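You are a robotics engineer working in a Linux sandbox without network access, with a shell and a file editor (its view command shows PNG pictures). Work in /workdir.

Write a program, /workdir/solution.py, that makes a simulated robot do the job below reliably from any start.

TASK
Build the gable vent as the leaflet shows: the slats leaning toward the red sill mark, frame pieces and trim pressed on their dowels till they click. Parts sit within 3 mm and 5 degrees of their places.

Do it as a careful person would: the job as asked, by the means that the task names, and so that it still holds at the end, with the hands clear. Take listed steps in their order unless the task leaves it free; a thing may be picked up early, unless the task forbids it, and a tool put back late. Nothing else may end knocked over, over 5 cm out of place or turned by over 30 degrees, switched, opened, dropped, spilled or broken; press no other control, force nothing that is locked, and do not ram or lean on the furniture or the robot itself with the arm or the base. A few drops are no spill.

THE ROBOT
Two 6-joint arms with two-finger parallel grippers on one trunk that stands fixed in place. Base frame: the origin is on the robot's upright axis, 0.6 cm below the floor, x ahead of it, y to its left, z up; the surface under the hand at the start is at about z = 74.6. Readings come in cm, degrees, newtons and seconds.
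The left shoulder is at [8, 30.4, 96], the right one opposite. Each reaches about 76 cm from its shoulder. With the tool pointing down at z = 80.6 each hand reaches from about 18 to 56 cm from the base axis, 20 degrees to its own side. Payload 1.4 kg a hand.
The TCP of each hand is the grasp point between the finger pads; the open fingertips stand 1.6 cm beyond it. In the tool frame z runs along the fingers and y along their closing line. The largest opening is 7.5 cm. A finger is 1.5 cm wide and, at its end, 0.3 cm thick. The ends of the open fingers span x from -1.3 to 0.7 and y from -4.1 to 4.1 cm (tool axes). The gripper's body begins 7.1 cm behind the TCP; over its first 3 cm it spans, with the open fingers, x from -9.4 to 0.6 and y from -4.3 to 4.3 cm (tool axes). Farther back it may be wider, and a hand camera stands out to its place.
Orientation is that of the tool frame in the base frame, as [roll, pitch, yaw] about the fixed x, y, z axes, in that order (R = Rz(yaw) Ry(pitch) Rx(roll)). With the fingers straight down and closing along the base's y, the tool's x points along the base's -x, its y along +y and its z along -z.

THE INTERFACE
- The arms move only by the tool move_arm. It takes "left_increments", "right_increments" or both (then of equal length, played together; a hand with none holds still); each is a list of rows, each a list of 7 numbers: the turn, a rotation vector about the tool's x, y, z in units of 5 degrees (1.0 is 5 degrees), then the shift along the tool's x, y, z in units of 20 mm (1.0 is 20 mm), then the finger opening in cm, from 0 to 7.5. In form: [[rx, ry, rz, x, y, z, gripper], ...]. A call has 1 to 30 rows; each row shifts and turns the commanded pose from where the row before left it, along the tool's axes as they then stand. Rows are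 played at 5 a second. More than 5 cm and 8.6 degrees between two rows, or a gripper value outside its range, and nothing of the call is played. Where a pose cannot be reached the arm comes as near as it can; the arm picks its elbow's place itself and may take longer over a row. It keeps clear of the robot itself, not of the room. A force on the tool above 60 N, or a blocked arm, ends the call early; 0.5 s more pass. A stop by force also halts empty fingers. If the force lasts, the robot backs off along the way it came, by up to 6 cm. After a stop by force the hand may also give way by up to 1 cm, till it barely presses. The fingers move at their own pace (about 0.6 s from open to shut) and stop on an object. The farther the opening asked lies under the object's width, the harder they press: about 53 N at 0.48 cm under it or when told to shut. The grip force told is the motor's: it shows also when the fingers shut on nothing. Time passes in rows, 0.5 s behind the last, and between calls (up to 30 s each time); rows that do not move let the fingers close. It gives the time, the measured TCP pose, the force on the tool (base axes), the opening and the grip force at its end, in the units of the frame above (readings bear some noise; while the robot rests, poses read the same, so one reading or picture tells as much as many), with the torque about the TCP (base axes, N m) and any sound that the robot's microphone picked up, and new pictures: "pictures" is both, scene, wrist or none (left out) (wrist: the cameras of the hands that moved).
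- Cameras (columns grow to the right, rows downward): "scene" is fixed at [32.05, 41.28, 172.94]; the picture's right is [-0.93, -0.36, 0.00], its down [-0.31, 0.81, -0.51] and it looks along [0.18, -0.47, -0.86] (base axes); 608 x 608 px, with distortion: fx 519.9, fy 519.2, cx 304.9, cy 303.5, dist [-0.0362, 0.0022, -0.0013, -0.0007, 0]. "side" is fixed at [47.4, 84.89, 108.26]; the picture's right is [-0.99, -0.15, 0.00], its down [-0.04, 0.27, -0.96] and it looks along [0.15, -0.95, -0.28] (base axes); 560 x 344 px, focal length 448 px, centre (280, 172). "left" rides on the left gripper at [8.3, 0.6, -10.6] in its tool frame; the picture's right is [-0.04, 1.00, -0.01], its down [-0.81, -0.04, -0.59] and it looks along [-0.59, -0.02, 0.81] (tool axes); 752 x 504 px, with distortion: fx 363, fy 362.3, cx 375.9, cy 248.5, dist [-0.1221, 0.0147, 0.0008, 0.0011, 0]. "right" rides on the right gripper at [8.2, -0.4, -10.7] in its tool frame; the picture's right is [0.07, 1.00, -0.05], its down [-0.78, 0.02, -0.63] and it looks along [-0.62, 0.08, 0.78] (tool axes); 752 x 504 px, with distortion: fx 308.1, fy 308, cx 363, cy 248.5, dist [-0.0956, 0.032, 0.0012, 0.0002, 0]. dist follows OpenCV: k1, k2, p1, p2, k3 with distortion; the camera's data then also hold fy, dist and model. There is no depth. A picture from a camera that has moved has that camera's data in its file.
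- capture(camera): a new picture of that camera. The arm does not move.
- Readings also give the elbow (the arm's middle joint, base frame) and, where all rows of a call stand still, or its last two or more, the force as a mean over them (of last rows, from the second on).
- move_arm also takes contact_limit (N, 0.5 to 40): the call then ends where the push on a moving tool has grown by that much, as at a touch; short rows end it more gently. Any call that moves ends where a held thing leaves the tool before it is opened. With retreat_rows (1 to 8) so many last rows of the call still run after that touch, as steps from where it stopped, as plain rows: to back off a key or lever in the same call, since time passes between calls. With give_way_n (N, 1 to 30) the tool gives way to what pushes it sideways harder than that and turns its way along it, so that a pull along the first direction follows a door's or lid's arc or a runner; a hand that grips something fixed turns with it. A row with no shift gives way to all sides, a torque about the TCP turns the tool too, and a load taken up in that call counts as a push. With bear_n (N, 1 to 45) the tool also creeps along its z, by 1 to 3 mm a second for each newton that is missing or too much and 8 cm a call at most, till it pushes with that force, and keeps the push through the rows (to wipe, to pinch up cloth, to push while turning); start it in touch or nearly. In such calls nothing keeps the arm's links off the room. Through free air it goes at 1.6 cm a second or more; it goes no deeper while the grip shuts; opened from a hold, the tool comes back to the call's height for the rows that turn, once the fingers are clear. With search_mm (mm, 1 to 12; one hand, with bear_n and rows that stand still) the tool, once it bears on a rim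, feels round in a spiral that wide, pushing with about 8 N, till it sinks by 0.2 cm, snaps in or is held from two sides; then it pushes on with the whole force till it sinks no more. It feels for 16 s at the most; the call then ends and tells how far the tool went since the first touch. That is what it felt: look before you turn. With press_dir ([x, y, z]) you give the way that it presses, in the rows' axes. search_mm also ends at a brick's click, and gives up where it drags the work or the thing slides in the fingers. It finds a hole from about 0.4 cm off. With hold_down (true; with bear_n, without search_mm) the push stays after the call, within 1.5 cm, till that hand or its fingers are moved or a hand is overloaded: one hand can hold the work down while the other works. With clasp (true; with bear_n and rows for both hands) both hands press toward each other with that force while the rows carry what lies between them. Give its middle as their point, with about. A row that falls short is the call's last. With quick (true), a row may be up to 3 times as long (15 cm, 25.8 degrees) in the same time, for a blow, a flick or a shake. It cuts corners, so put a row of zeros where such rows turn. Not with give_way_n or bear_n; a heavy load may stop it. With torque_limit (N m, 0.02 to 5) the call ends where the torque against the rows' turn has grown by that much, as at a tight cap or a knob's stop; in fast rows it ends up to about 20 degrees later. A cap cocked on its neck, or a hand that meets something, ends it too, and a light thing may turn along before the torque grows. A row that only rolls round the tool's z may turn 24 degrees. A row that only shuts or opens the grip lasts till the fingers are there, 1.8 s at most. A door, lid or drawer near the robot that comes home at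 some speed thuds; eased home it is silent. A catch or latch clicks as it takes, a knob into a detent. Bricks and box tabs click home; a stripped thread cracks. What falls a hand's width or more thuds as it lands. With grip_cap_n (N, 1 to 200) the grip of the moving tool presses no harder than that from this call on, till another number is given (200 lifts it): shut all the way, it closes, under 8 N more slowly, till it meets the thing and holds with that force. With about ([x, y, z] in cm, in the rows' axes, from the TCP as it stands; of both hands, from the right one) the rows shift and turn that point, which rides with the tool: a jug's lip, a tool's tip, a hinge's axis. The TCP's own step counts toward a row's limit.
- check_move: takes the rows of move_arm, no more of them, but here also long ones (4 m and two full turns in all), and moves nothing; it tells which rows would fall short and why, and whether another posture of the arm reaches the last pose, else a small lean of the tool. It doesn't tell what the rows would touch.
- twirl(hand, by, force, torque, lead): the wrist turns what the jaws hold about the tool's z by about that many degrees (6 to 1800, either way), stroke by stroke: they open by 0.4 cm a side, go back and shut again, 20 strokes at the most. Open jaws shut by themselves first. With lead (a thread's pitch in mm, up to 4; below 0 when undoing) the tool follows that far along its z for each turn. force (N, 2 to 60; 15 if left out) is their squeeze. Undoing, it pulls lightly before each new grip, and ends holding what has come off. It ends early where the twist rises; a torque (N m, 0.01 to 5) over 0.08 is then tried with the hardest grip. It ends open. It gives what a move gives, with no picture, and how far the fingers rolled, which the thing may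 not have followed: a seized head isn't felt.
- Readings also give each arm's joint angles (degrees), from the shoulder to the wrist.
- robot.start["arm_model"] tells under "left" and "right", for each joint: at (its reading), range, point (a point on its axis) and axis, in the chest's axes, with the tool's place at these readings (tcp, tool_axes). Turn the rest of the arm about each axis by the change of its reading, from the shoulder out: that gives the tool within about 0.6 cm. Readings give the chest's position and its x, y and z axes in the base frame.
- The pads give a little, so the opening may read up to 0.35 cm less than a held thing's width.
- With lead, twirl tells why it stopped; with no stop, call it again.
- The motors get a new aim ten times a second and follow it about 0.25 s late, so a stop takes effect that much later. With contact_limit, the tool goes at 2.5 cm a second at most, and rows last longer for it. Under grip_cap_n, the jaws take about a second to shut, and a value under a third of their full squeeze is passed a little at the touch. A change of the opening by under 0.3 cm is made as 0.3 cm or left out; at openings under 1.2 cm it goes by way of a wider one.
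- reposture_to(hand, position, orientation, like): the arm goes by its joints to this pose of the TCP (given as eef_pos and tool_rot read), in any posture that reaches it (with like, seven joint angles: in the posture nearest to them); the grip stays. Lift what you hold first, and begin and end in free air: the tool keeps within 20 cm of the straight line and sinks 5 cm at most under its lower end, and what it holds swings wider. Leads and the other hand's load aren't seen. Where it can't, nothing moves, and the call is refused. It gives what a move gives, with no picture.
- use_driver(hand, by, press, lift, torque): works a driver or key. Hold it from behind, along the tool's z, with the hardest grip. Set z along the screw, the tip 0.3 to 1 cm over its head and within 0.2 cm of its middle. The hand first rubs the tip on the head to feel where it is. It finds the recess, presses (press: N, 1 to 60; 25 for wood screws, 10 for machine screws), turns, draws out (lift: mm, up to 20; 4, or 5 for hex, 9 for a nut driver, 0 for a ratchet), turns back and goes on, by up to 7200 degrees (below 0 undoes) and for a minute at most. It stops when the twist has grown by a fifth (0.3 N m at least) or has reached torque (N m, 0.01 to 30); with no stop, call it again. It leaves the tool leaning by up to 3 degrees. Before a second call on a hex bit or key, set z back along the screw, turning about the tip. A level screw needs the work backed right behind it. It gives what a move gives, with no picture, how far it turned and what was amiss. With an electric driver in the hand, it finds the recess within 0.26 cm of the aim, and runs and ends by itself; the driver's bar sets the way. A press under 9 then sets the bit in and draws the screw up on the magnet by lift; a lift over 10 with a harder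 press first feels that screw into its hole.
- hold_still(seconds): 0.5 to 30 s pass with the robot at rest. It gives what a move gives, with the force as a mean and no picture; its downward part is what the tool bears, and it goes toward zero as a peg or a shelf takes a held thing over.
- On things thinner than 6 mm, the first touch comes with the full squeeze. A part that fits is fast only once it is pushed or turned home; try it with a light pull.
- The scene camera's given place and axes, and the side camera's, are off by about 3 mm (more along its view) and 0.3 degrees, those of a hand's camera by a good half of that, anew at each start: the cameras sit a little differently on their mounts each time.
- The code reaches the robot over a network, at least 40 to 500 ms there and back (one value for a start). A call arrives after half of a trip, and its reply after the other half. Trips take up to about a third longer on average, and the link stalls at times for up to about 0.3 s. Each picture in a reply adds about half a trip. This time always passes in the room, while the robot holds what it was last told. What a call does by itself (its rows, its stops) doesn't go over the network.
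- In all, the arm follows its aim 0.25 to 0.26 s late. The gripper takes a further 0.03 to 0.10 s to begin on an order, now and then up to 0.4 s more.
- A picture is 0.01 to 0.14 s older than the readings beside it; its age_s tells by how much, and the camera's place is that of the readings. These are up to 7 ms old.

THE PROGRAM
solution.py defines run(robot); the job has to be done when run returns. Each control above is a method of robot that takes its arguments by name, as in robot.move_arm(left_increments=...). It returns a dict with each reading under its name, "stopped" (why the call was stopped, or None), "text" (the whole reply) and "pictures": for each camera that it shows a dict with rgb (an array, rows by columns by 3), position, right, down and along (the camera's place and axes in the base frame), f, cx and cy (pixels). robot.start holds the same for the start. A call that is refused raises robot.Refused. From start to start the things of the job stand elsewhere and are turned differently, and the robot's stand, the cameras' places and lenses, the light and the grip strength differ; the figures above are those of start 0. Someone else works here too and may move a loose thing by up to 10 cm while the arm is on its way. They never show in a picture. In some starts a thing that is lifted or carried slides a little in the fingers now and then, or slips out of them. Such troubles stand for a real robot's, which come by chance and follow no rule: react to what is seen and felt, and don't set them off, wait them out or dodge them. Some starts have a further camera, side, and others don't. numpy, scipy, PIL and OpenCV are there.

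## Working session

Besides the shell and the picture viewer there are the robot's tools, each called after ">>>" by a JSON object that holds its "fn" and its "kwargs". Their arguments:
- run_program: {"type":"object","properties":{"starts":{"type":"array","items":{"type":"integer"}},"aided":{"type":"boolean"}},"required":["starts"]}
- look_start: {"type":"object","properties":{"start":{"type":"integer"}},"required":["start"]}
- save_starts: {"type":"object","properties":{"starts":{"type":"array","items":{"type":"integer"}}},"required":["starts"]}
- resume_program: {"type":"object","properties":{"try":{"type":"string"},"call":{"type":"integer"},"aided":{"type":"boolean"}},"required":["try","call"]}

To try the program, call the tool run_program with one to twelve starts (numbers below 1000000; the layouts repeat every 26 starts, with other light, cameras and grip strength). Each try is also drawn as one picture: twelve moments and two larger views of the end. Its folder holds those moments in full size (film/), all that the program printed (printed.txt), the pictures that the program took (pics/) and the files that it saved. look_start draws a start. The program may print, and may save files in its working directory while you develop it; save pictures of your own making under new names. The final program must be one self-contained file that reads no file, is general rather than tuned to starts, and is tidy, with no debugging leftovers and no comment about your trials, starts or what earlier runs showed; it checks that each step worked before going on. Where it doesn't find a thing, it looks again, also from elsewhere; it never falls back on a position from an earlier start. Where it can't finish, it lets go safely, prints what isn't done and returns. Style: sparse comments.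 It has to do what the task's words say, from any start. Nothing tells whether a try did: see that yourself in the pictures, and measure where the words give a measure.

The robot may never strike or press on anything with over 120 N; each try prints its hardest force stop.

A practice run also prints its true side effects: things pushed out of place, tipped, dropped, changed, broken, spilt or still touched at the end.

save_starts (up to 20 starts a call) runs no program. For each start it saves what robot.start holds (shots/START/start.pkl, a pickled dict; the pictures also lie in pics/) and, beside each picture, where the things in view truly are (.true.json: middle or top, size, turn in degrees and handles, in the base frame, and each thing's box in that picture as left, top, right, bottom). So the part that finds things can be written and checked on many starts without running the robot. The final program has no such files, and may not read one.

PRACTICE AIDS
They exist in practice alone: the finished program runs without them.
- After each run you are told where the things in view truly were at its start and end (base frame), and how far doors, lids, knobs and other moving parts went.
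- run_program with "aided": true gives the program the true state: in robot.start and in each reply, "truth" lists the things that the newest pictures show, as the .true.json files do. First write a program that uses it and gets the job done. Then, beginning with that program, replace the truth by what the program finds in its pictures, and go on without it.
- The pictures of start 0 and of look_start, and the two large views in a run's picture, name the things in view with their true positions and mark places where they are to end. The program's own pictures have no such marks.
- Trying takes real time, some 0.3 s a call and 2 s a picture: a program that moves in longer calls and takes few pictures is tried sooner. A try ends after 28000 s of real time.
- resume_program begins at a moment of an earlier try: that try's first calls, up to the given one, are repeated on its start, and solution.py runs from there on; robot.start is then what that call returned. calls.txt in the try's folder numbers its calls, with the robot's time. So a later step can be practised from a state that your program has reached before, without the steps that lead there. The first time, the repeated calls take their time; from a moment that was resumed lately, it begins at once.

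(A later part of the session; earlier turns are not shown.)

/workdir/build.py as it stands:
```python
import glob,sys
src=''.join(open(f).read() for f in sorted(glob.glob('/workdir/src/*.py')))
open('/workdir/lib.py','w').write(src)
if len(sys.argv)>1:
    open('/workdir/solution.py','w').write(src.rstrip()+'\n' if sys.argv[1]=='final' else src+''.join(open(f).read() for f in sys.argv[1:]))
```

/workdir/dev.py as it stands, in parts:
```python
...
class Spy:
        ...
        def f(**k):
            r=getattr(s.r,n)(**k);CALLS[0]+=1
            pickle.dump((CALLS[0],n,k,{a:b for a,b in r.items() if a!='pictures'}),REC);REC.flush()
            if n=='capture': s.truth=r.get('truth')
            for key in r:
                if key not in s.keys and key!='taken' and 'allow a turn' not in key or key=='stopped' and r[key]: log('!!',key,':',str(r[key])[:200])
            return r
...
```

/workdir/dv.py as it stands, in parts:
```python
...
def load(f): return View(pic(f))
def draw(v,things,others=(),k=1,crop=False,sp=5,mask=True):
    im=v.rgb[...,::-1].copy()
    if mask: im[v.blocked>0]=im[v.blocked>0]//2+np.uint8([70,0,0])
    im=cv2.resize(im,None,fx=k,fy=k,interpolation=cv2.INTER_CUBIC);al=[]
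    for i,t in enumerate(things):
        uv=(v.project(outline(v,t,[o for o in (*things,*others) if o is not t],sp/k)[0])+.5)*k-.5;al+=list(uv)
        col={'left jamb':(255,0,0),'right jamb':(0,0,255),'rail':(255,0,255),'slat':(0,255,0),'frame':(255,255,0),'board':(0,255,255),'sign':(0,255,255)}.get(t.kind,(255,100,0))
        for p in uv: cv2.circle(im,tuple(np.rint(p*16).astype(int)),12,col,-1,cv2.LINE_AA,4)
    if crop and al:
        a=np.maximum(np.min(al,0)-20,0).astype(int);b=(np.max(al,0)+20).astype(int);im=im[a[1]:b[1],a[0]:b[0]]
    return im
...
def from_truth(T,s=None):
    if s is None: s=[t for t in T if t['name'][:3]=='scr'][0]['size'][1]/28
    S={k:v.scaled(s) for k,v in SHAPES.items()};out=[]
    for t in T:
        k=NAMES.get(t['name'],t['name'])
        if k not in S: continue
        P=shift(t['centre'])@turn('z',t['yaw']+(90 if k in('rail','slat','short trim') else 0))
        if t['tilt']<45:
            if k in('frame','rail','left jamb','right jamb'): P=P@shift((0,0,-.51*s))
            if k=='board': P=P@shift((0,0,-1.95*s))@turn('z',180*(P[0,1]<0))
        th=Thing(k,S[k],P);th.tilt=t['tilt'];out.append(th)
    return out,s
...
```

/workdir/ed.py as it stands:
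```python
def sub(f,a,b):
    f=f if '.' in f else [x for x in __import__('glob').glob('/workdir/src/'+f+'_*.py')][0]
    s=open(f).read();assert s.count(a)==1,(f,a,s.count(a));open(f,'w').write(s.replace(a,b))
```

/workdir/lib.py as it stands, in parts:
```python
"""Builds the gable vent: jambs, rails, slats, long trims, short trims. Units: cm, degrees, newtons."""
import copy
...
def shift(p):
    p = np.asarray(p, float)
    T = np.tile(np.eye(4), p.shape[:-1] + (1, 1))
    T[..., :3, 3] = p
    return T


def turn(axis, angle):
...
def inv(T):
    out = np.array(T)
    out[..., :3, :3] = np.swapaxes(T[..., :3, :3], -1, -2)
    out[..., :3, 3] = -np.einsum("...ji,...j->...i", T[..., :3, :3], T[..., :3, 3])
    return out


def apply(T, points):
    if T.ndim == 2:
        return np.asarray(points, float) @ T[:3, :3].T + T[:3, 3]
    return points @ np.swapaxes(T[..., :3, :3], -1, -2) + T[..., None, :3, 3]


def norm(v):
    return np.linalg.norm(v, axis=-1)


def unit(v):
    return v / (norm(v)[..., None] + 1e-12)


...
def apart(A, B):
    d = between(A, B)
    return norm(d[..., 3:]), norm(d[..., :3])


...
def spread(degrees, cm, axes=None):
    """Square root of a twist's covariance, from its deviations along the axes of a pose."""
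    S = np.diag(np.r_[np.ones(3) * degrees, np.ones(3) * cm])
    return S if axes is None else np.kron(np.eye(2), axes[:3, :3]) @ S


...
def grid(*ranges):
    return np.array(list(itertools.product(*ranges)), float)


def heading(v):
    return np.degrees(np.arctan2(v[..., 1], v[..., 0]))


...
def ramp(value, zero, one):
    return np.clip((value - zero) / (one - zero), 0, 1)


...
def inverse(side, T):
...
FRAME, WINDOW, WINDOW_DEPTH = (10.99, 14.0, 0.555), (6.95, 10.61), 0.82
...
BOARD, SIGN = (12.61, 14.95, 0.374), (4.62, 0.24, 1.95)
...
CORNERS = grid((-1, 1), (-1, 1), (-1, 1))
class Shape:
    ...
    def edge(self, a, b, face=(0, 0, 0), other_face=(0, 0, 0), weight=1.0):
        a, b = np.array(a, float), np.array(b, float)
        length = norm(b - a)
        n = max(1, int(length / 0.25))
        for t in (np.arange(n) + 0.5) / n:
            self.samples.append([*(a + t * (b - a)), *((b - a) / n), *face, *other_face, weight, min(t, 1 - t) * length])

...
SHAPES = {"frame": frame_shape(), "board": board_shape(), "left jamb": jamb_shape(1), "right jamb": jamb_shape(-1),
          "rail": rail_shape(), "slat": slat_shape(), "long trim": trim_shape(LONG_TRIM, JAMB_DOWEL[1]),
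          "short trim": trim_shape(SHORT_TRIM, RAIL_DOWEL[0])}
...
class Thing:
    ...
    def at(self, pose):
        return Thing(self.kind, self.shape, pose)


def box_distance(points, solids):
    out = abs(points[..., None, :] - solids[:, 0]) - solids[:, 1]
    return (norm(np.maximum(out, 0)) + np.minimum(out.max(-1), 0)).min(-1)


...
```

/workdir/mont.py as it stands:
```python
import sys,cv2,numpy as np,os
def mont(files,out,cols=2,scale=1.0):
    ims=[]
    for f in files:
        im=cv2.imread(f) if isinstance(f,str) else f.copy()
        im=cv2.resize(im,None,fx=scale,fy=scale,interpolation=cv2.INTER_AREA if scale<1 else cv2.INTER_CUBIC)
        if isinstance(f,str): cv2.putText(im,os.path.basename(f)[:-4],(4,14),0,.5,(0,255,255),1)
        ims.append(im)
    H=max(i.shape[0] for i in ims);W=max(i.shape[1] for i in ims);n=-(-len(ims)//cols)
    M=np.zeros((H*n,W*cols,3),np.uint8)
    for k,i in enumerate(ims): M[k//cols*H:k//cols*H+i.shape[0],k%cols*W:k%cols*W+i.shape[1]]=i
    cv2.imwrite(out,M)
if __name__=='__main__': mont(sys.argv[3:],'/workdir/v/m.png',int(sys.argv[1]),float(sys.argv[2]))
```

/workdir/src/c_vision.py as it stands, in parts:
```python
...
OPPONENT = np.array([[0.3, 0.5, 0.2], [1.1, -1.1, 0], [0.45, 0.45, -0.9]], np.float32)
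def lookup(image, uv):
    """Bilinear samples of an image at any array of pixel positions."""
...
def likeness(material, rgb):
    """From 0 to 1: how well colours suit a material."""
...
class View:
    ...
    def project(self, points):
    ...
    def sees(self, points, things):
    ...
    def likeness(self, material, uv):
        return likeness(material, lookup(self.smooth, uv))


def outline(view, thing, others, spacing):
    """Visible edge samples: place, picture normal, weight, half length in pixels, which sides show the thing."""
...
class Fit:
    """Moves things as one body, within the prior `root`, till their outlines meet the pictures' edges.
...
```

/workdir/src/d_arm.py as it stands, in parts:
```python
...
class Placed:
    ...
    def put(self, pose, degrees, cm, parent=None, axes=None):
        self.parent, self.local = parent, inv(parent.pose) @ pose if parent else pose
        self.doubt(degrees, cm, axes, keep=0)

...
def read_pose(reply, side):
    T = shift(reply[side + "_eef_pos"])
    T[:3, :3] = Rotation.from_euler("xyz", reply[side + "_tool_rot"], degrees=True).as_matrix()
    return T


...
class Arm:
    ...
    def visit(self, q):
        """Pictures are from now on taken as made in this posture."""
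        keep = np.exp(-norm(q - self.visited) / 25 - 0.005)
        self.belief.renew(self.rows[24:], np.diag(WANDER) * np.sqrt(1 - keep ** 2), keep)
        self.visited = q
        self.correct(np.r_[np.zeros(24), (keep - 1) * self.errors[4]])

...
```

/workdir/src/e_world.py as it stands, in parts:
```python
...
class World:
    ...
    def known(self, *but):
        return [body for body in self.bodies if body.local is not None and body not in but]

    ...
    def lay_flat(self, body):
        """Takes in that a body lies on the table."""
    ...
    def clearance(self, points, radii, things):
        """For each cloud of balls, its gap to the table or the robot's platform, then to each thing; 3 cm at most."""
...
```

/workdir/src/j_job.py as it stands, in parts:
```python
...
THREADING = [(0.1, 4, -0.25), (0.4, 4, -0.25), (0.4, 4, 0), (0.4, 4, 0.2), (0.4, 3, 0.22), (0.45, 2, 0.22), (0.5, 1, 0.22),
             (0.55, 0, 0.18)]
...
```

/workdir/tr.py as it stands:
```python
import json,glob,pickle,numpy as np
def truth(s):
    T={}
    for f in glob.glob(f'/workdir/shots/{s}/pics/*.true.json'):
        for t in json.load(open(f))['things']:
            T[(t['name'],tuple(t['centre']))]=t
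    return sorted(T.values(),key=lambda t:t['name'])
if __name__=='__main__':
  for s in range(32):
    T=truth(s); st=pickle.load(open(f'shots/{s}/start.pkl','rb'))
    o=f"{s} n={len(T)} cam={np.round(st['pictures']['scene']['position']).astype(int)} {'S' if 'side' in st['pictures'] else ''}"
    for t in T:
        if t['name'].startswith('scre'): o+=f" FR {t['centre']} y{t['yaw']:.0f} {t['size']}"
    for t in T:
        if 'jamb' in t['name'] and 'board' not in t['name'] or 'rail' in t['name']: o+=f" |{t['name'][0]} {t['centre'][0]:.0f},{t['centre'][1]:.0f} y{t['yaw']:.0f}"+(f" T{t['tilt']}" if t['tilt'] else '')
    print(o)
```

View /workdir/v/m.png

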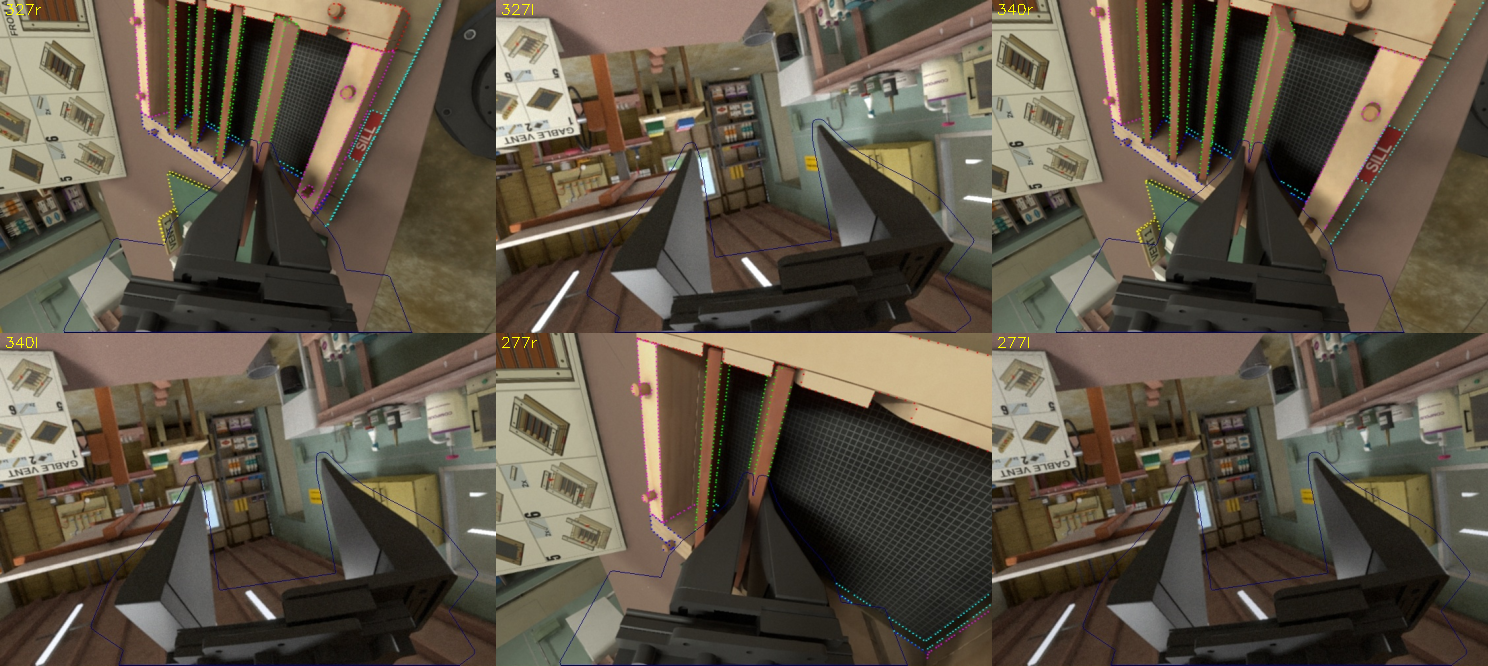

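```bash
cd /workdir
cat > src/f_finding.py <<'EOF'
# ---------------------------------------------------------------- finding what has no place yet

WORK_AREA = np.array([(15, -75), (85, 75)])
BEARINGS = 24
HALF_TURNS = np.array([np.eye(4), *(turn(axis, 180) for axis in "zxy")])


class Clues:
    """A picture's straight edges, and coarse maps of where an edge has a material on one side."""

    def __init__(self, view):
        self.view, self.maps = view, {}
        colour = view.smooth @ OPPONENT.T
        colour = np.dstack([np.sqrt(colour[..., 0]) * 16, 128 + colour[..., 1:] * 400 / view.light[..., None]])
        finder = cv2.createLineSegmentDetector(cv2.LSD_REFINE_STD, 0.6)
        found = [finder.detect(layer)[0] for layer in cv2.split(np.clip(colour, 0, 255).astype(np.uint8))]
        ends = np.vstack([np.zeros((0, 2, 2)), *(f.reshape(-1, 2, 2) for f in found if f is not None)])
        self.ends = ends[(norm(ends[:, 1] - ends[:, 0]) > 22) & view.free(ends.mean(1))]
        a = np.radians(np.arange(BEARINGS) * 360 / BEARINGS)
        self.ways, self.edges = np.c_[np.cos(a), np.sin(a)].astype(np.float32), []
        gx, gy = (cv2.resize(g, None, fx=0.5, fy=0.5, interpolation=cv2.INTER_AREA) for g in view.slopes)
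        xx, xy, yy = ((u * v).sum(-1) for u, v in ((gx, gx), (gx, gy), (gy, gy)))
        for c, s in self.ways[:BEARINGS // 2]:
            across = abs(c * c * xx + 2 * c * s * xy + s * s * yy)
            clear = np.maximum(np.sqrt(across) - 2.5 * np.sqrt(abs(xx + yy - across)) - 1.2 * view.grain, 0)
            self.edges.append(clear / (clear + 0.01 * view.light[::2, ::2]))

    def map(self, material):
        if material not in self.maps:
            like, layers = likeness(material, self.view.smooth).astype(np.float32), []
            for way, edges in zip(self.ways, 2 * self.edges):
                beside = cv2.warpAffine(like, np.c_[2 * np.eye(2), 0.5 + 2.5 * way], edges.shape[::-1],
                                        flags=cv2.WARP_INVERSE_MAP | cv2.INTER_LINEAR)
                layer = cv2.dilate(np.uint8(255 * edges * beside), np.ones((3, 3)))
                layers.append(cv2.blur(layer, (3, 3)))
            self.maps[material] = np.array(layers)
        return self.maps[material]

    def support(self, material, uv, inward):
        cells = np.clip(uv, 0, self.view.size - 1).astype(int) // 2
        bearing = np.rint(heading(inward) * BEARINGS / 360).astype(int) % BEARINGS
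        return self.map(material)[bearing, cells[..., 1], cells[..., 0]] / 255

    def rays(self, material, things):
        """Rays to both ends of the edges that no known thing explains; seen from above, the material is on their right."""
        view, ends = self.view, np.vstack([self.ends, self.ends[:, ::-1]])
        explained = np.zeros_like(view.blocked)
        for thing in things:
            for uv in view.project(outline(view, thing, [t for t in things if t is not thing], 2)[0]):
                cv2.circle(explained, np.rint(uv).astype(int).tolist(), 3, 1, -1)
        run = ends[:, 1] - ends[:, 0]
        spots = ends[:, :1] + np.linspace(0.1, 0.9, 9)[:, None] * run[:, None]
        like = view.likeness(material, spots + 2.5 * unit(run[:, None, ::-1] * (-1, 1))).mean(1)
        return view.rays(ends[(like > 0.5) & (lookup(explained, spots).mean(1) < 0.6)])


def at_height(view, rays, height):
    return view.eye + rays * ((height - view.eye[2]) / np.minimum(rays[..., 2], -0.05))[..., None]


def along_edges(ends, length, step):
    """Poses with y along each edge, at every place where a longer edge of this length could have its middle."""
    run, middle = ends[:, 1] - ends[:, 0], ends.mean(1)
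    inside = ((middle[:, :2] > WORK_AREA[0]) & (middle[:, :2] < WORK_AREA[1])).all(1)
    shifts = np.arange(-30, 31) * step
    i, k = np.nonzero((inside & (norm(run) > length / 4))[:, None] & (abs(shifts) < (length - norm(run)[:, None]) / 2 + step))
    poses, y = shift(middle[i] + unit(run[i]) * shifts[k, None]), unit(run[i])
    x = unit(np.cross(y, Z))
    poses[:, :3, :3] = np.stack([x, y, np.cross(x, y)], -1)
    return poses


class Finder:
    def __init__(self, world, views):
        self.world, self.views, self.clues = world, views, [Clues(view) for view in views]

    def level_guesses(self, material, half, heights, attitudes, things):
        poses = []
        for clues in self.clues:
            rays = clues.rays(material, things)
            for attitude, height in itertools.product(attitudes, heights):
                w, l, h = abs(attitude[:3, :3] @ half)
                edges = along_edges(at_height(clues.view, rays, self.world.table + height + 2 * h), 2 * l, 0.6)
                poses.append(edges @ shift((w, 0, -h)) @ attitude)
        return np.concatenate(poses)

    def slanted_guesses(self, material, half, things):
        heights = self.world.table + grid(*[np.arange(0, 12, 0.4)] * 2)
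        lines, merits = [], []
        for clues in self.clues:
            ends = at_height(clues.view, clues.rays(material, things)[:, None], heights)
            run, merit, seen = ends[:, :, 1] - ends[:, :, 0], 0, 0.5
            for other in (c for c in self.clues if c is not clues):
                uv = other.view.project(ends[:, :, :1] + np.linspace(0.1, 0.9, 5)[:, None] * run[:, :, None])
                side, free = (uv[:, :, -1:] - uv[:, :, :1])[..., ::-1] * (-1, 1), other.view.free(uv)
                merit = merit + np.maximum(*((other.support(material, uv, k * side) * free).mean(-1) for k in (-1, 1)))
                seen = seen + free.mean(-1)
            merit = merit / seen * np.sqrt(norm(run)) * (norm(run) < 2 * half[1] + 0.5) * (abs(unit(run)[..., 2]) < 0.75)
            best = np.argsort(-merit, 1)[:, :3]
            lines += list(np.take_along_axis(ends, best[..., None, None], 1).reshape(-1, 2, 3))
            merits += list(np.take_along_axis(merit, best, 1).ravel())
        edges = along_edges(np.reshape(lines, (-1, 2, 3))[np.argsort(merits)[-150:]], 2 * half[1], 0.8)
        rolls = turn("y", np.arange(0, 360, 15))[:, None] @ shift(half * [(1, 0, -1), (-1, 0, -1)])
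        poses = (edges[:, None] @ rolls.reshape(-1, 4, 4)).reshape(-1, 4, 4)
        return poses[poses[:, 2, 3] - abs(poses[:, 2, :3]) @ half > self.world.table - 0.5]

    def rank(self, material, half, poses, things):
        """Orders poses of a box by how well the pictures bear it out."""
        core = apply(poses, grid((-0.6, 0.6), (-0.85, -0.3, 0.3, 0.85), [0]) * half)
        like, seen = 0, 0.3
        for view in self.views:
            uv = view.project(core)
            like, seen = like + (view.likeness(material, uv) * view.free(uv)).mean(1), seen + view.free(uv).mean(1)
        like = like / seen
        for thing in things:
            like = like * (box_distance(apply(inv(thing.pose), core), thing.shape.boxes[:1]).min(1) > -0.1)
        index = np.argsort(-like)[:8000]
        index = index[like[index] > 0.2]
        poses, met, total = poses[index], 0, 60
        for clues, k, (s, t) in itertools.product(self.clues, range(3), grid((-1, 1), (-1, 1))):
            view, (along, u, v) = clues.view, np.roll(np.eye(3), -k, 0) * [[1], [s], [t]]
            count = int(half[k] / 1.2) + 1
            spots = (u + v + (np.arange(count)[:, None] * 2 + 1 - count) / count * along) * half
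            uv = view.project(apply(poses, np.vstack([spots, (u + v - along) * half, (u + v + along) * half, 0 * Z])))
            run = uv[:, -2] - uv[:, -3]
            inward = run[:, ::-1] * (-1, 1)
            inward *= np.sign((inward * (uv[:, -1] - uv[:, 0])).sum(1, keepdims=True))
            eye = apply(inv(poses), view.eye[None])[:, 0] - spots[0]
            weight = view.free(uv[:, :-3]) * ((np.maximum(eye @ u, eye @ v) > 0) * np.minimum(norm(run), 300) ** 0.7 / count)[:, None]
            met, total = met + (weight * clues.support(material, uv[:, :-3], inward[:, None])).sum(1), total + weight.sum(1)
        return poses[np.argsort(-met / total * np.sqrt(like[index]))]

    def guesses(self, kind, slanted):
        """Distinct likely poses, the best first."""
        world, shape = self.world, self.world.shapes[kind]
        material, half, top, things = shape.material, shape.half, 0, [b.at(b.pose) for b in world.known()]
        if kind == "frame":
            material, half, top = "screen", np.array([*WINDOW, 0.01]) * world.size, shape.half[2]
        if kind in ("frame", "board"):
            poses = self.level_guesses(material, half, [2 * top], turn("z", (0, 90)), things)
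        elif slanted:
            poses = self.slanted_guesses(material, half, things)
        else:
            poses = self.level_guesses(material, half, (0, 2 * BOARD[2] * world.size), turn("y", (0, 90)), things)
        poses = self.rank(material, half, poses, things) @ shift(-top * Z)
        while len(poses):
            yield poses[0]
            off = abs(apply(inv(poses[0]) @ poses, CORNERS * half)) - half
            poses = poses[abs(off).max((1, 2)) > 0.9]

    def judge(self, kind, pose, root, **options):
        """Fits a guess; gives the evidence for it, its grade from 0 to 1, and the thing."""
        others = [b.at(b.pose) for b in self.world.known()]
        fit = Fit(self.views, [Thing(kind, self.world.shapes[kind], pose)], others, root, **options)
        thing = Thing(kind, self.world.shapes[kind], fit.pose)
        grade = fit.quality
        for material, points, enough in thing.shape.patches:
            points = apply(thing.pose, points * self.world.size)
            like = np.concatenate([v.likeness(material, v.project(points))[v.sees(points, others)] for v in self.views])
            grade *= min((like.sum() + enough) / (len(like) + 1.5) / enough, 1)
        inner = apply(thing.pose, np.vstack([thing.shape.hull, thing.shape.hull * (0.3, 1, 0.3)]))
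        grade *= ramp(self.world.clearance(inner[None], 0, others).min(), -0.75, -0.25)
        return (grade - 0.3) * fit.count, grade, thing

    def best_way_round(self, kinds, thing):
        options = []
        for kind in kinds:
            turns = HALF_TURNS[:2] if kind in ("frame", "board") else HALF_TURNS[::len(SHAPES[kind].flips)]
            for pose in thing.pose @ turns:
                evidence, grade, turned = self.judge(kind, pose, spread(0.7, 0.12), draws=200, spacing=4)
                options.append((evidence + 0.06 * abs(evidence) * pose[2, 2], grade, turned))
        return max(options, key=lambda o: o[0])[1:]

    def find(self, kinds, least=0.45):
        """Gives places to the missing bodies of these kinds, which share one outline."""
        flat = kinds[0] in ("frame", "board")
        root = spread((0.05, 0.05, 1.5), (0.4, 0.4, 0.02)) if flat else spread((2, 2, 1.5), (0.3, 0.3, 0.25))
        for slanted, needed in ((False, least),) if flat else ((False, 0.58), (True, least)):
            while missing := [b for b in self.world.bodies if b.kind in kinds and b.local is None]:
                options = []
                for odd in {False, slanted}:
                    for pose in itertools.islice(self.guesses(missing[0].kind, odd), 4 + len(missing)):
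                        options.append(self.judge(missing[0].kind, pose, root, draws=600, spacing=9))
                options = sorted(options, key=lambda o: -o[1] * np.sqrt(max(o[0], 0)))[:2]
                options = [self.best_way_round({b.kind for b in missing}, thing) for _, _, thing in options]
                grade, thing = max(options, key=lambda o: o[0], default=(0, None))
                if grade < needed:
                    break
                body = next(b for b in missing if b.kind == thing.kind)
                body.put(thing.pose, 1, 0.7 if len(self.views) == 1 else 0.15)
                body.grade = grade
                if flat:
                    self.world.lay_flat(body)

    def find_all(self, least=0.45):
        for kinds in (["frame"], ["board"], ["left jamb", "right jamb"], ["long trim"], ["slat"], ["rail"], ["short trim"]):
            self.find(kinds, least)


EOF
python3 - <<'EOF'
from ed import sub
sub('c','''    if material == "cedar":''','''    if material == "screen":
        return ramp(rgb[..., 1], 170, 110) * ramp(abs(red), 0.25, 0.14) * ramp(yellow, 0.25, 0.12)
    if material == "red":
        return ramp(red, 0.3, 0.55)
    if material == "cedar":''')
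sub('c','''    def free(self''','''    def rays(self, uv):
        flat = seen = (uv - self.centre) / self.focal
        for _ in range(10):
            rays = np.concatenate([flat, np.ones_like(flat[..., :1])], -1) @ self.pose[:3, :3].T
            flat = flat + seen - (self.project(self.eye + rays) - self.centre) / self.focal
        return rays

    def free(self''')
sub('b','''        self.boxes, self.dowels, self.holes, self.samples = [], [], [], []
''','''        self.boxes, self.dowels, self.holes, self.samples = [], [], [], []
        # Where which material shows, and what share of it is enough.
        self.patches = [(material, grid((-0.7, 0, 0.7), np.linspace(-0.92, 0.92, 9), (-0.6, 0.6)) * half, 0.85)]
''')
sub('b','''    s.edge((-mark, -inner, t), (mark, -inner, t), Y, weight=2)
''','''    s.edge((-mark, -inner, t), (mark, -inner, t), Y, weight=2)
    s.patches = [("screen", grid(np.linspace(-0.8, 0.8, 4) * ww, np.linspace(-0.85, 0.85, 6) * wl, [0]), 0.7),
                 ("red", grid(np.linspace(-0.9, 0.9, 12) * mark, [-(inner + outer) / 2], [t]), 0.4)]
''')
sub('b','''SIGN, coloured=False)
''','''SIGN, coloured=False)
    s.patches = [("green", grid(*[np.linspace(-0.93, 0.93, 9)] * 2, [1]) * BOARD, 0.3)]
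''')
EOF
cat > t2.py <<'EOF'
from dv import *
import tr,sys
ims=[]
for s in map(int,sys.argv[1:]):
    st=pickle.load(open(f'shots/{s}/start.pkl','rb'));w=World(st);t=time.time()
    v=w.view('scene',st['pictures']['scene']);F=Finder(w,[v]);F.find(['frame'],.3);F.find(['board'],.25)
    T=from_truth(tr.truth(s))[0];o=''
    for b in w.bodies[:3]:
        if b.local is None: o+=f' {b.kind} NONE';continue
        d=min((apart(b.pose,x.pose) for x in T if x.kind==b.kind),default=(0,0));o+=f' | {b.grade:.2f} {d[0]:.1f}cm {d[1]:.0f}d'
    print(s,o,f'{time.time()-t:.1f}s');ims.append(draw(v,[b.at(b.pose) for b in w.known()]))
mont(ims,'v/m.png',4,.65)
EOF
python3 build.py final >/dev/null; python3 t2.py $(seq 0 25)
```

```text
0  frame NONE | 0.31 1.1cm 0d board NONE 0.4s
1  | 0.63 0.8cm 0d | 0.42 0.4cm 0d | 0.26 1.0cm 1d 0.4s
2  frame NONE | 0.43 1.6cm 1d board NONE 0.3s
3  frame NONE board NONE board NONE 0.3s
4  | 0.65 1.2cm 0d | 0.36 0.9cm 1d | 0.26 3.2cm 91d 0.4s
5  | 0.80 0.7cm 0d | 0.44 0.5cm 0d board NONE 0.4s
6  frame NONE | 0.38 1.1cm 0d board NONE 0.4s
7  | 0.61 1.0cm 0d board NONE board NONE 0.3s
8  | 0.46 0.7cm 0d | 0.35 0.8cm 180d | 0.47 2.1cm 0d 0.4s
9  | 0.49 0.9cm 0d | 0.61 0.8cm 0d | 0.55 1.2cm 0d 0.5s
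10  | 0.74 1.9cm 0d | 0.48 2.3cm 0d | 0.42 1.8cm 0d 0.4s
11  | 0.48 1.7cm 0d board NONE board NONE 0.3s
12  | 0.75 1.5cm 1d | 0.44 1.2cm 0d board NONE 0.4s
13  frame NONE | 0.47 2.3cm 0d | 0.36 1.1cm 180d 0.4s
14  frame NONE | 0.35 1.0cm 180d board NONE 0.5s
15  | 0.36 0.6cm 0d board NONE board NONE 0.3s
16  | 0.60 1.5cm 1d | 0.36 1.8cm 180d board NONE 0.3s
17  frame NONE | 0.32 1.4cm 0d board NONE 0.4s
18  frame NONE | 0.39 0.9cm 0d board NONE 0.5s
19  | 0.45 1.7cm 0d | 0.58 1.8cm 0d board NONE 0.5s
20  | 0.41 0.8cm 1d | 0.43 1.2cm 1d | 0.35 0.8cm 0d 0.5s
21  | 0.76 0.7cm 0d | 0.30 1.2cm 180d board NONE 0.4s
22  frame NONE | 0.42 1.6cm 179d board NONE 0.4s
23  | 0.44 1.4cm 0d | 0.48 1.3cm 0d | 0.28 6.3cm 91d 0.5s
24  frame NONE | 0.28 0.6cm 179d board NONE 0.4s
25  | 0.69 0.7cm 0d | 0.39 0.7cm 0d board NONE 0.5s
```

```bash
cd /workdir && cat > t2.py <<'EOF'
from dv import *
import tr,sys
ims=[]
def world_of(s):
    D=pickle.load(open(f'runs/009_start{s}/data.pkl','rb'));st=pickle.load(open(f'shots/{s}/start.pkl','rb'));w=World(st);V=[]
    k0=max(k for k,d in enumerate(D) if d[0]=='scene')
    for cam,p,r,T in D[k0:]:
        for side,a in w.arms.items(): a.q=inverse(side,read_pose(r,side));a.visit(a.q)
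        if cam!='side': V.append(w.view(cam,p))
    return w,V
if __name__=='__main__':
  for s in map(int,sys.argv[1:]):
    w,V=world_of(s);v=V[0];t=time.time()
    F=Finder(w,[v]);F.find(['frame'],.1);F.find(['board'],.1)
    T=from_truth(tr.truth(s))[0];o=''
    for b in w.bodies[:3]:
        if b.local is None: o+=f' {b.kind} NONE';continue
        d=min((apart(b.pose,x.pose) for x in T if x.kind==b.kind),default=(0,0));o+=f' | {b.grade:.2f} {d[0]:.1f}cm {d[1]:.0f}d'
    print(s,len(V),o,f'{time.time()-t:.1f}s');ims.append(draw(v,[b.at(b.pose) for b in w.known()]))
  mont(ims,'v/m.png',4,.75)
EOF
python3 t2.py $(seq 0 11)
```

```text
0 14  frame NONE board NONE board NONE 0.3s
1 11  | 0.62 0.8cm 0d | 0.49 0.4cm 0d | 0.33 1.0cm 1d 0.4s
2 11  | 0.27 1.3cm 0d | 0.43 1.6cm 0d | 0.27 1.0cm 179d 0.3s
3 11  frame NONE board NONE board NONE 0.3s
4 11  | 0.72 0.9cm 0d | 0.20 0.6cm 0d | 0.38 0.9cm 1d 0.3s
5 11  | 0.80 0.7cm 0d | 0.44 0.5cm 0d board NONE 0.3s
6 11  frame NONE | 0.33 1.1cm 0d | 0.50 1.6cm 0d 0.3s
7 11  | 0.63 1.1cm 0d | 0.28 1.4cm 180d board NONE 0.4s
8 11  | 0.39 0.7cm 0d | 0.45 2.1cm 0d | 0.34 0.8cm 180d 0.3s
9 11  | 0.70 1.0cm 0d | 0.60 0.8cm 0d | 0.45 1.4cm 1d 0.4s
10 11  | 0.73 1.9cm 0d | 0.49 2.3cm 0d | 0.44 1.7cm 0d 0.4s
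11 11  frame NONE board NONE board NONE 0.3s
```

View /workdir/v/m.png

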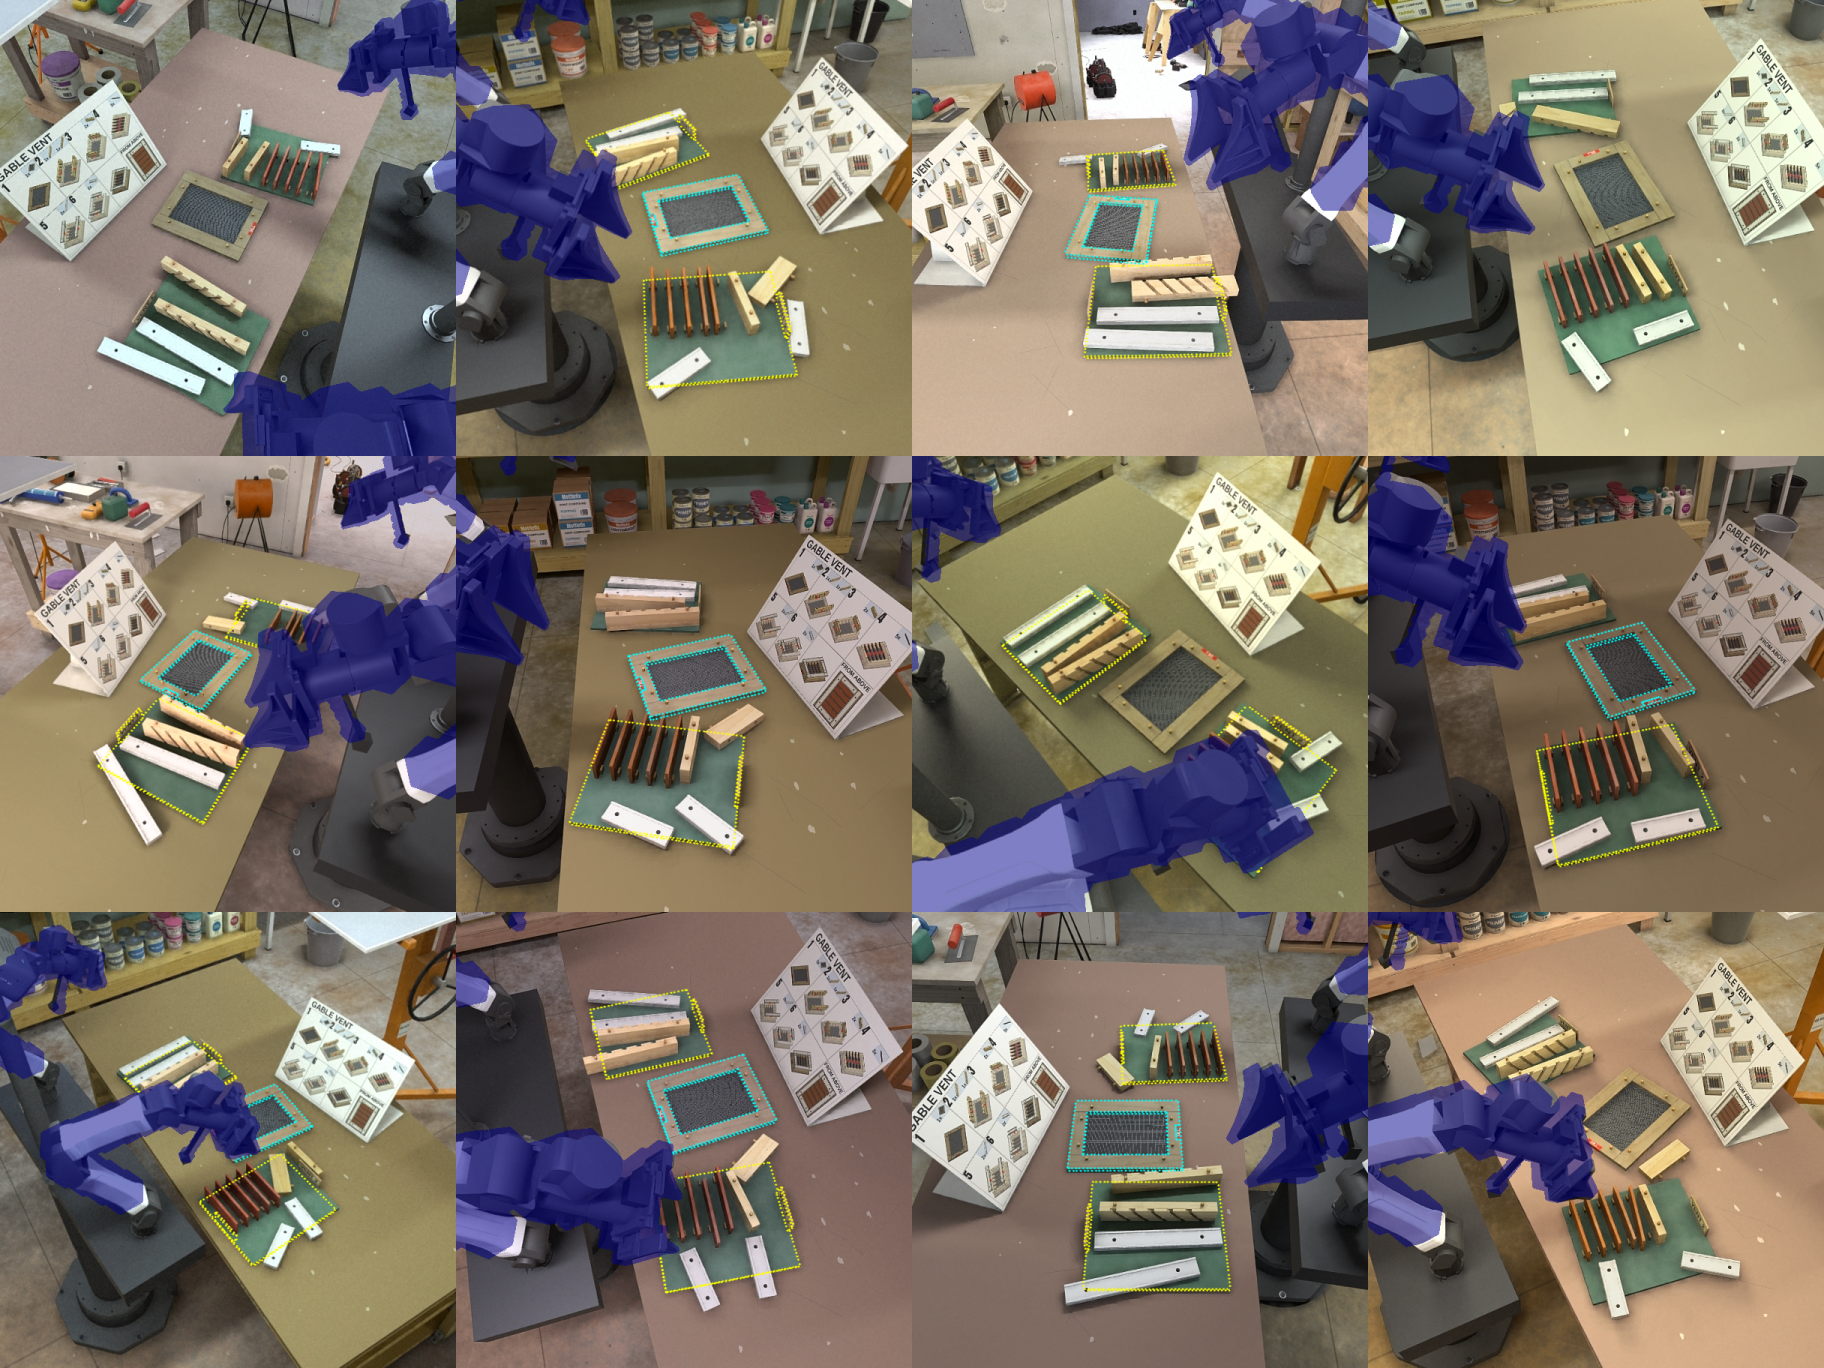

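```bash
cd /workdir && wc -l src/*.py *.py
```

```text
   173 src/a_geometry.py
   189 src/b_shapes.py
   229 src/c_vision.py
   232 src/d_arm.py
   146 src/e_world.py
   199 src/f_finding.py
   407 src/g_plan.py
   107 src/h_motion.py
   226 src/j_job.py
    49 ba.py
     5 build.py
    12 cam.py
    29 col.py
   121 dev.py
    38 dv.py
     3 ed.py
    32 em.py
    44 em2.py
    48 em3.py
    12 fr.py
    52 kin.py
    18 lay.py
  1908 lib.py
    13 mont.py
    18 reg.py
    16 sg.py
  1906 solution.py
    14 t1.py
    20 t2.py
    13 t_a.py
    15 t_b.py
    48 t_data.py
    17 t_f.py
    35 t_fric.py
    16 tr.py
  6410 total
```

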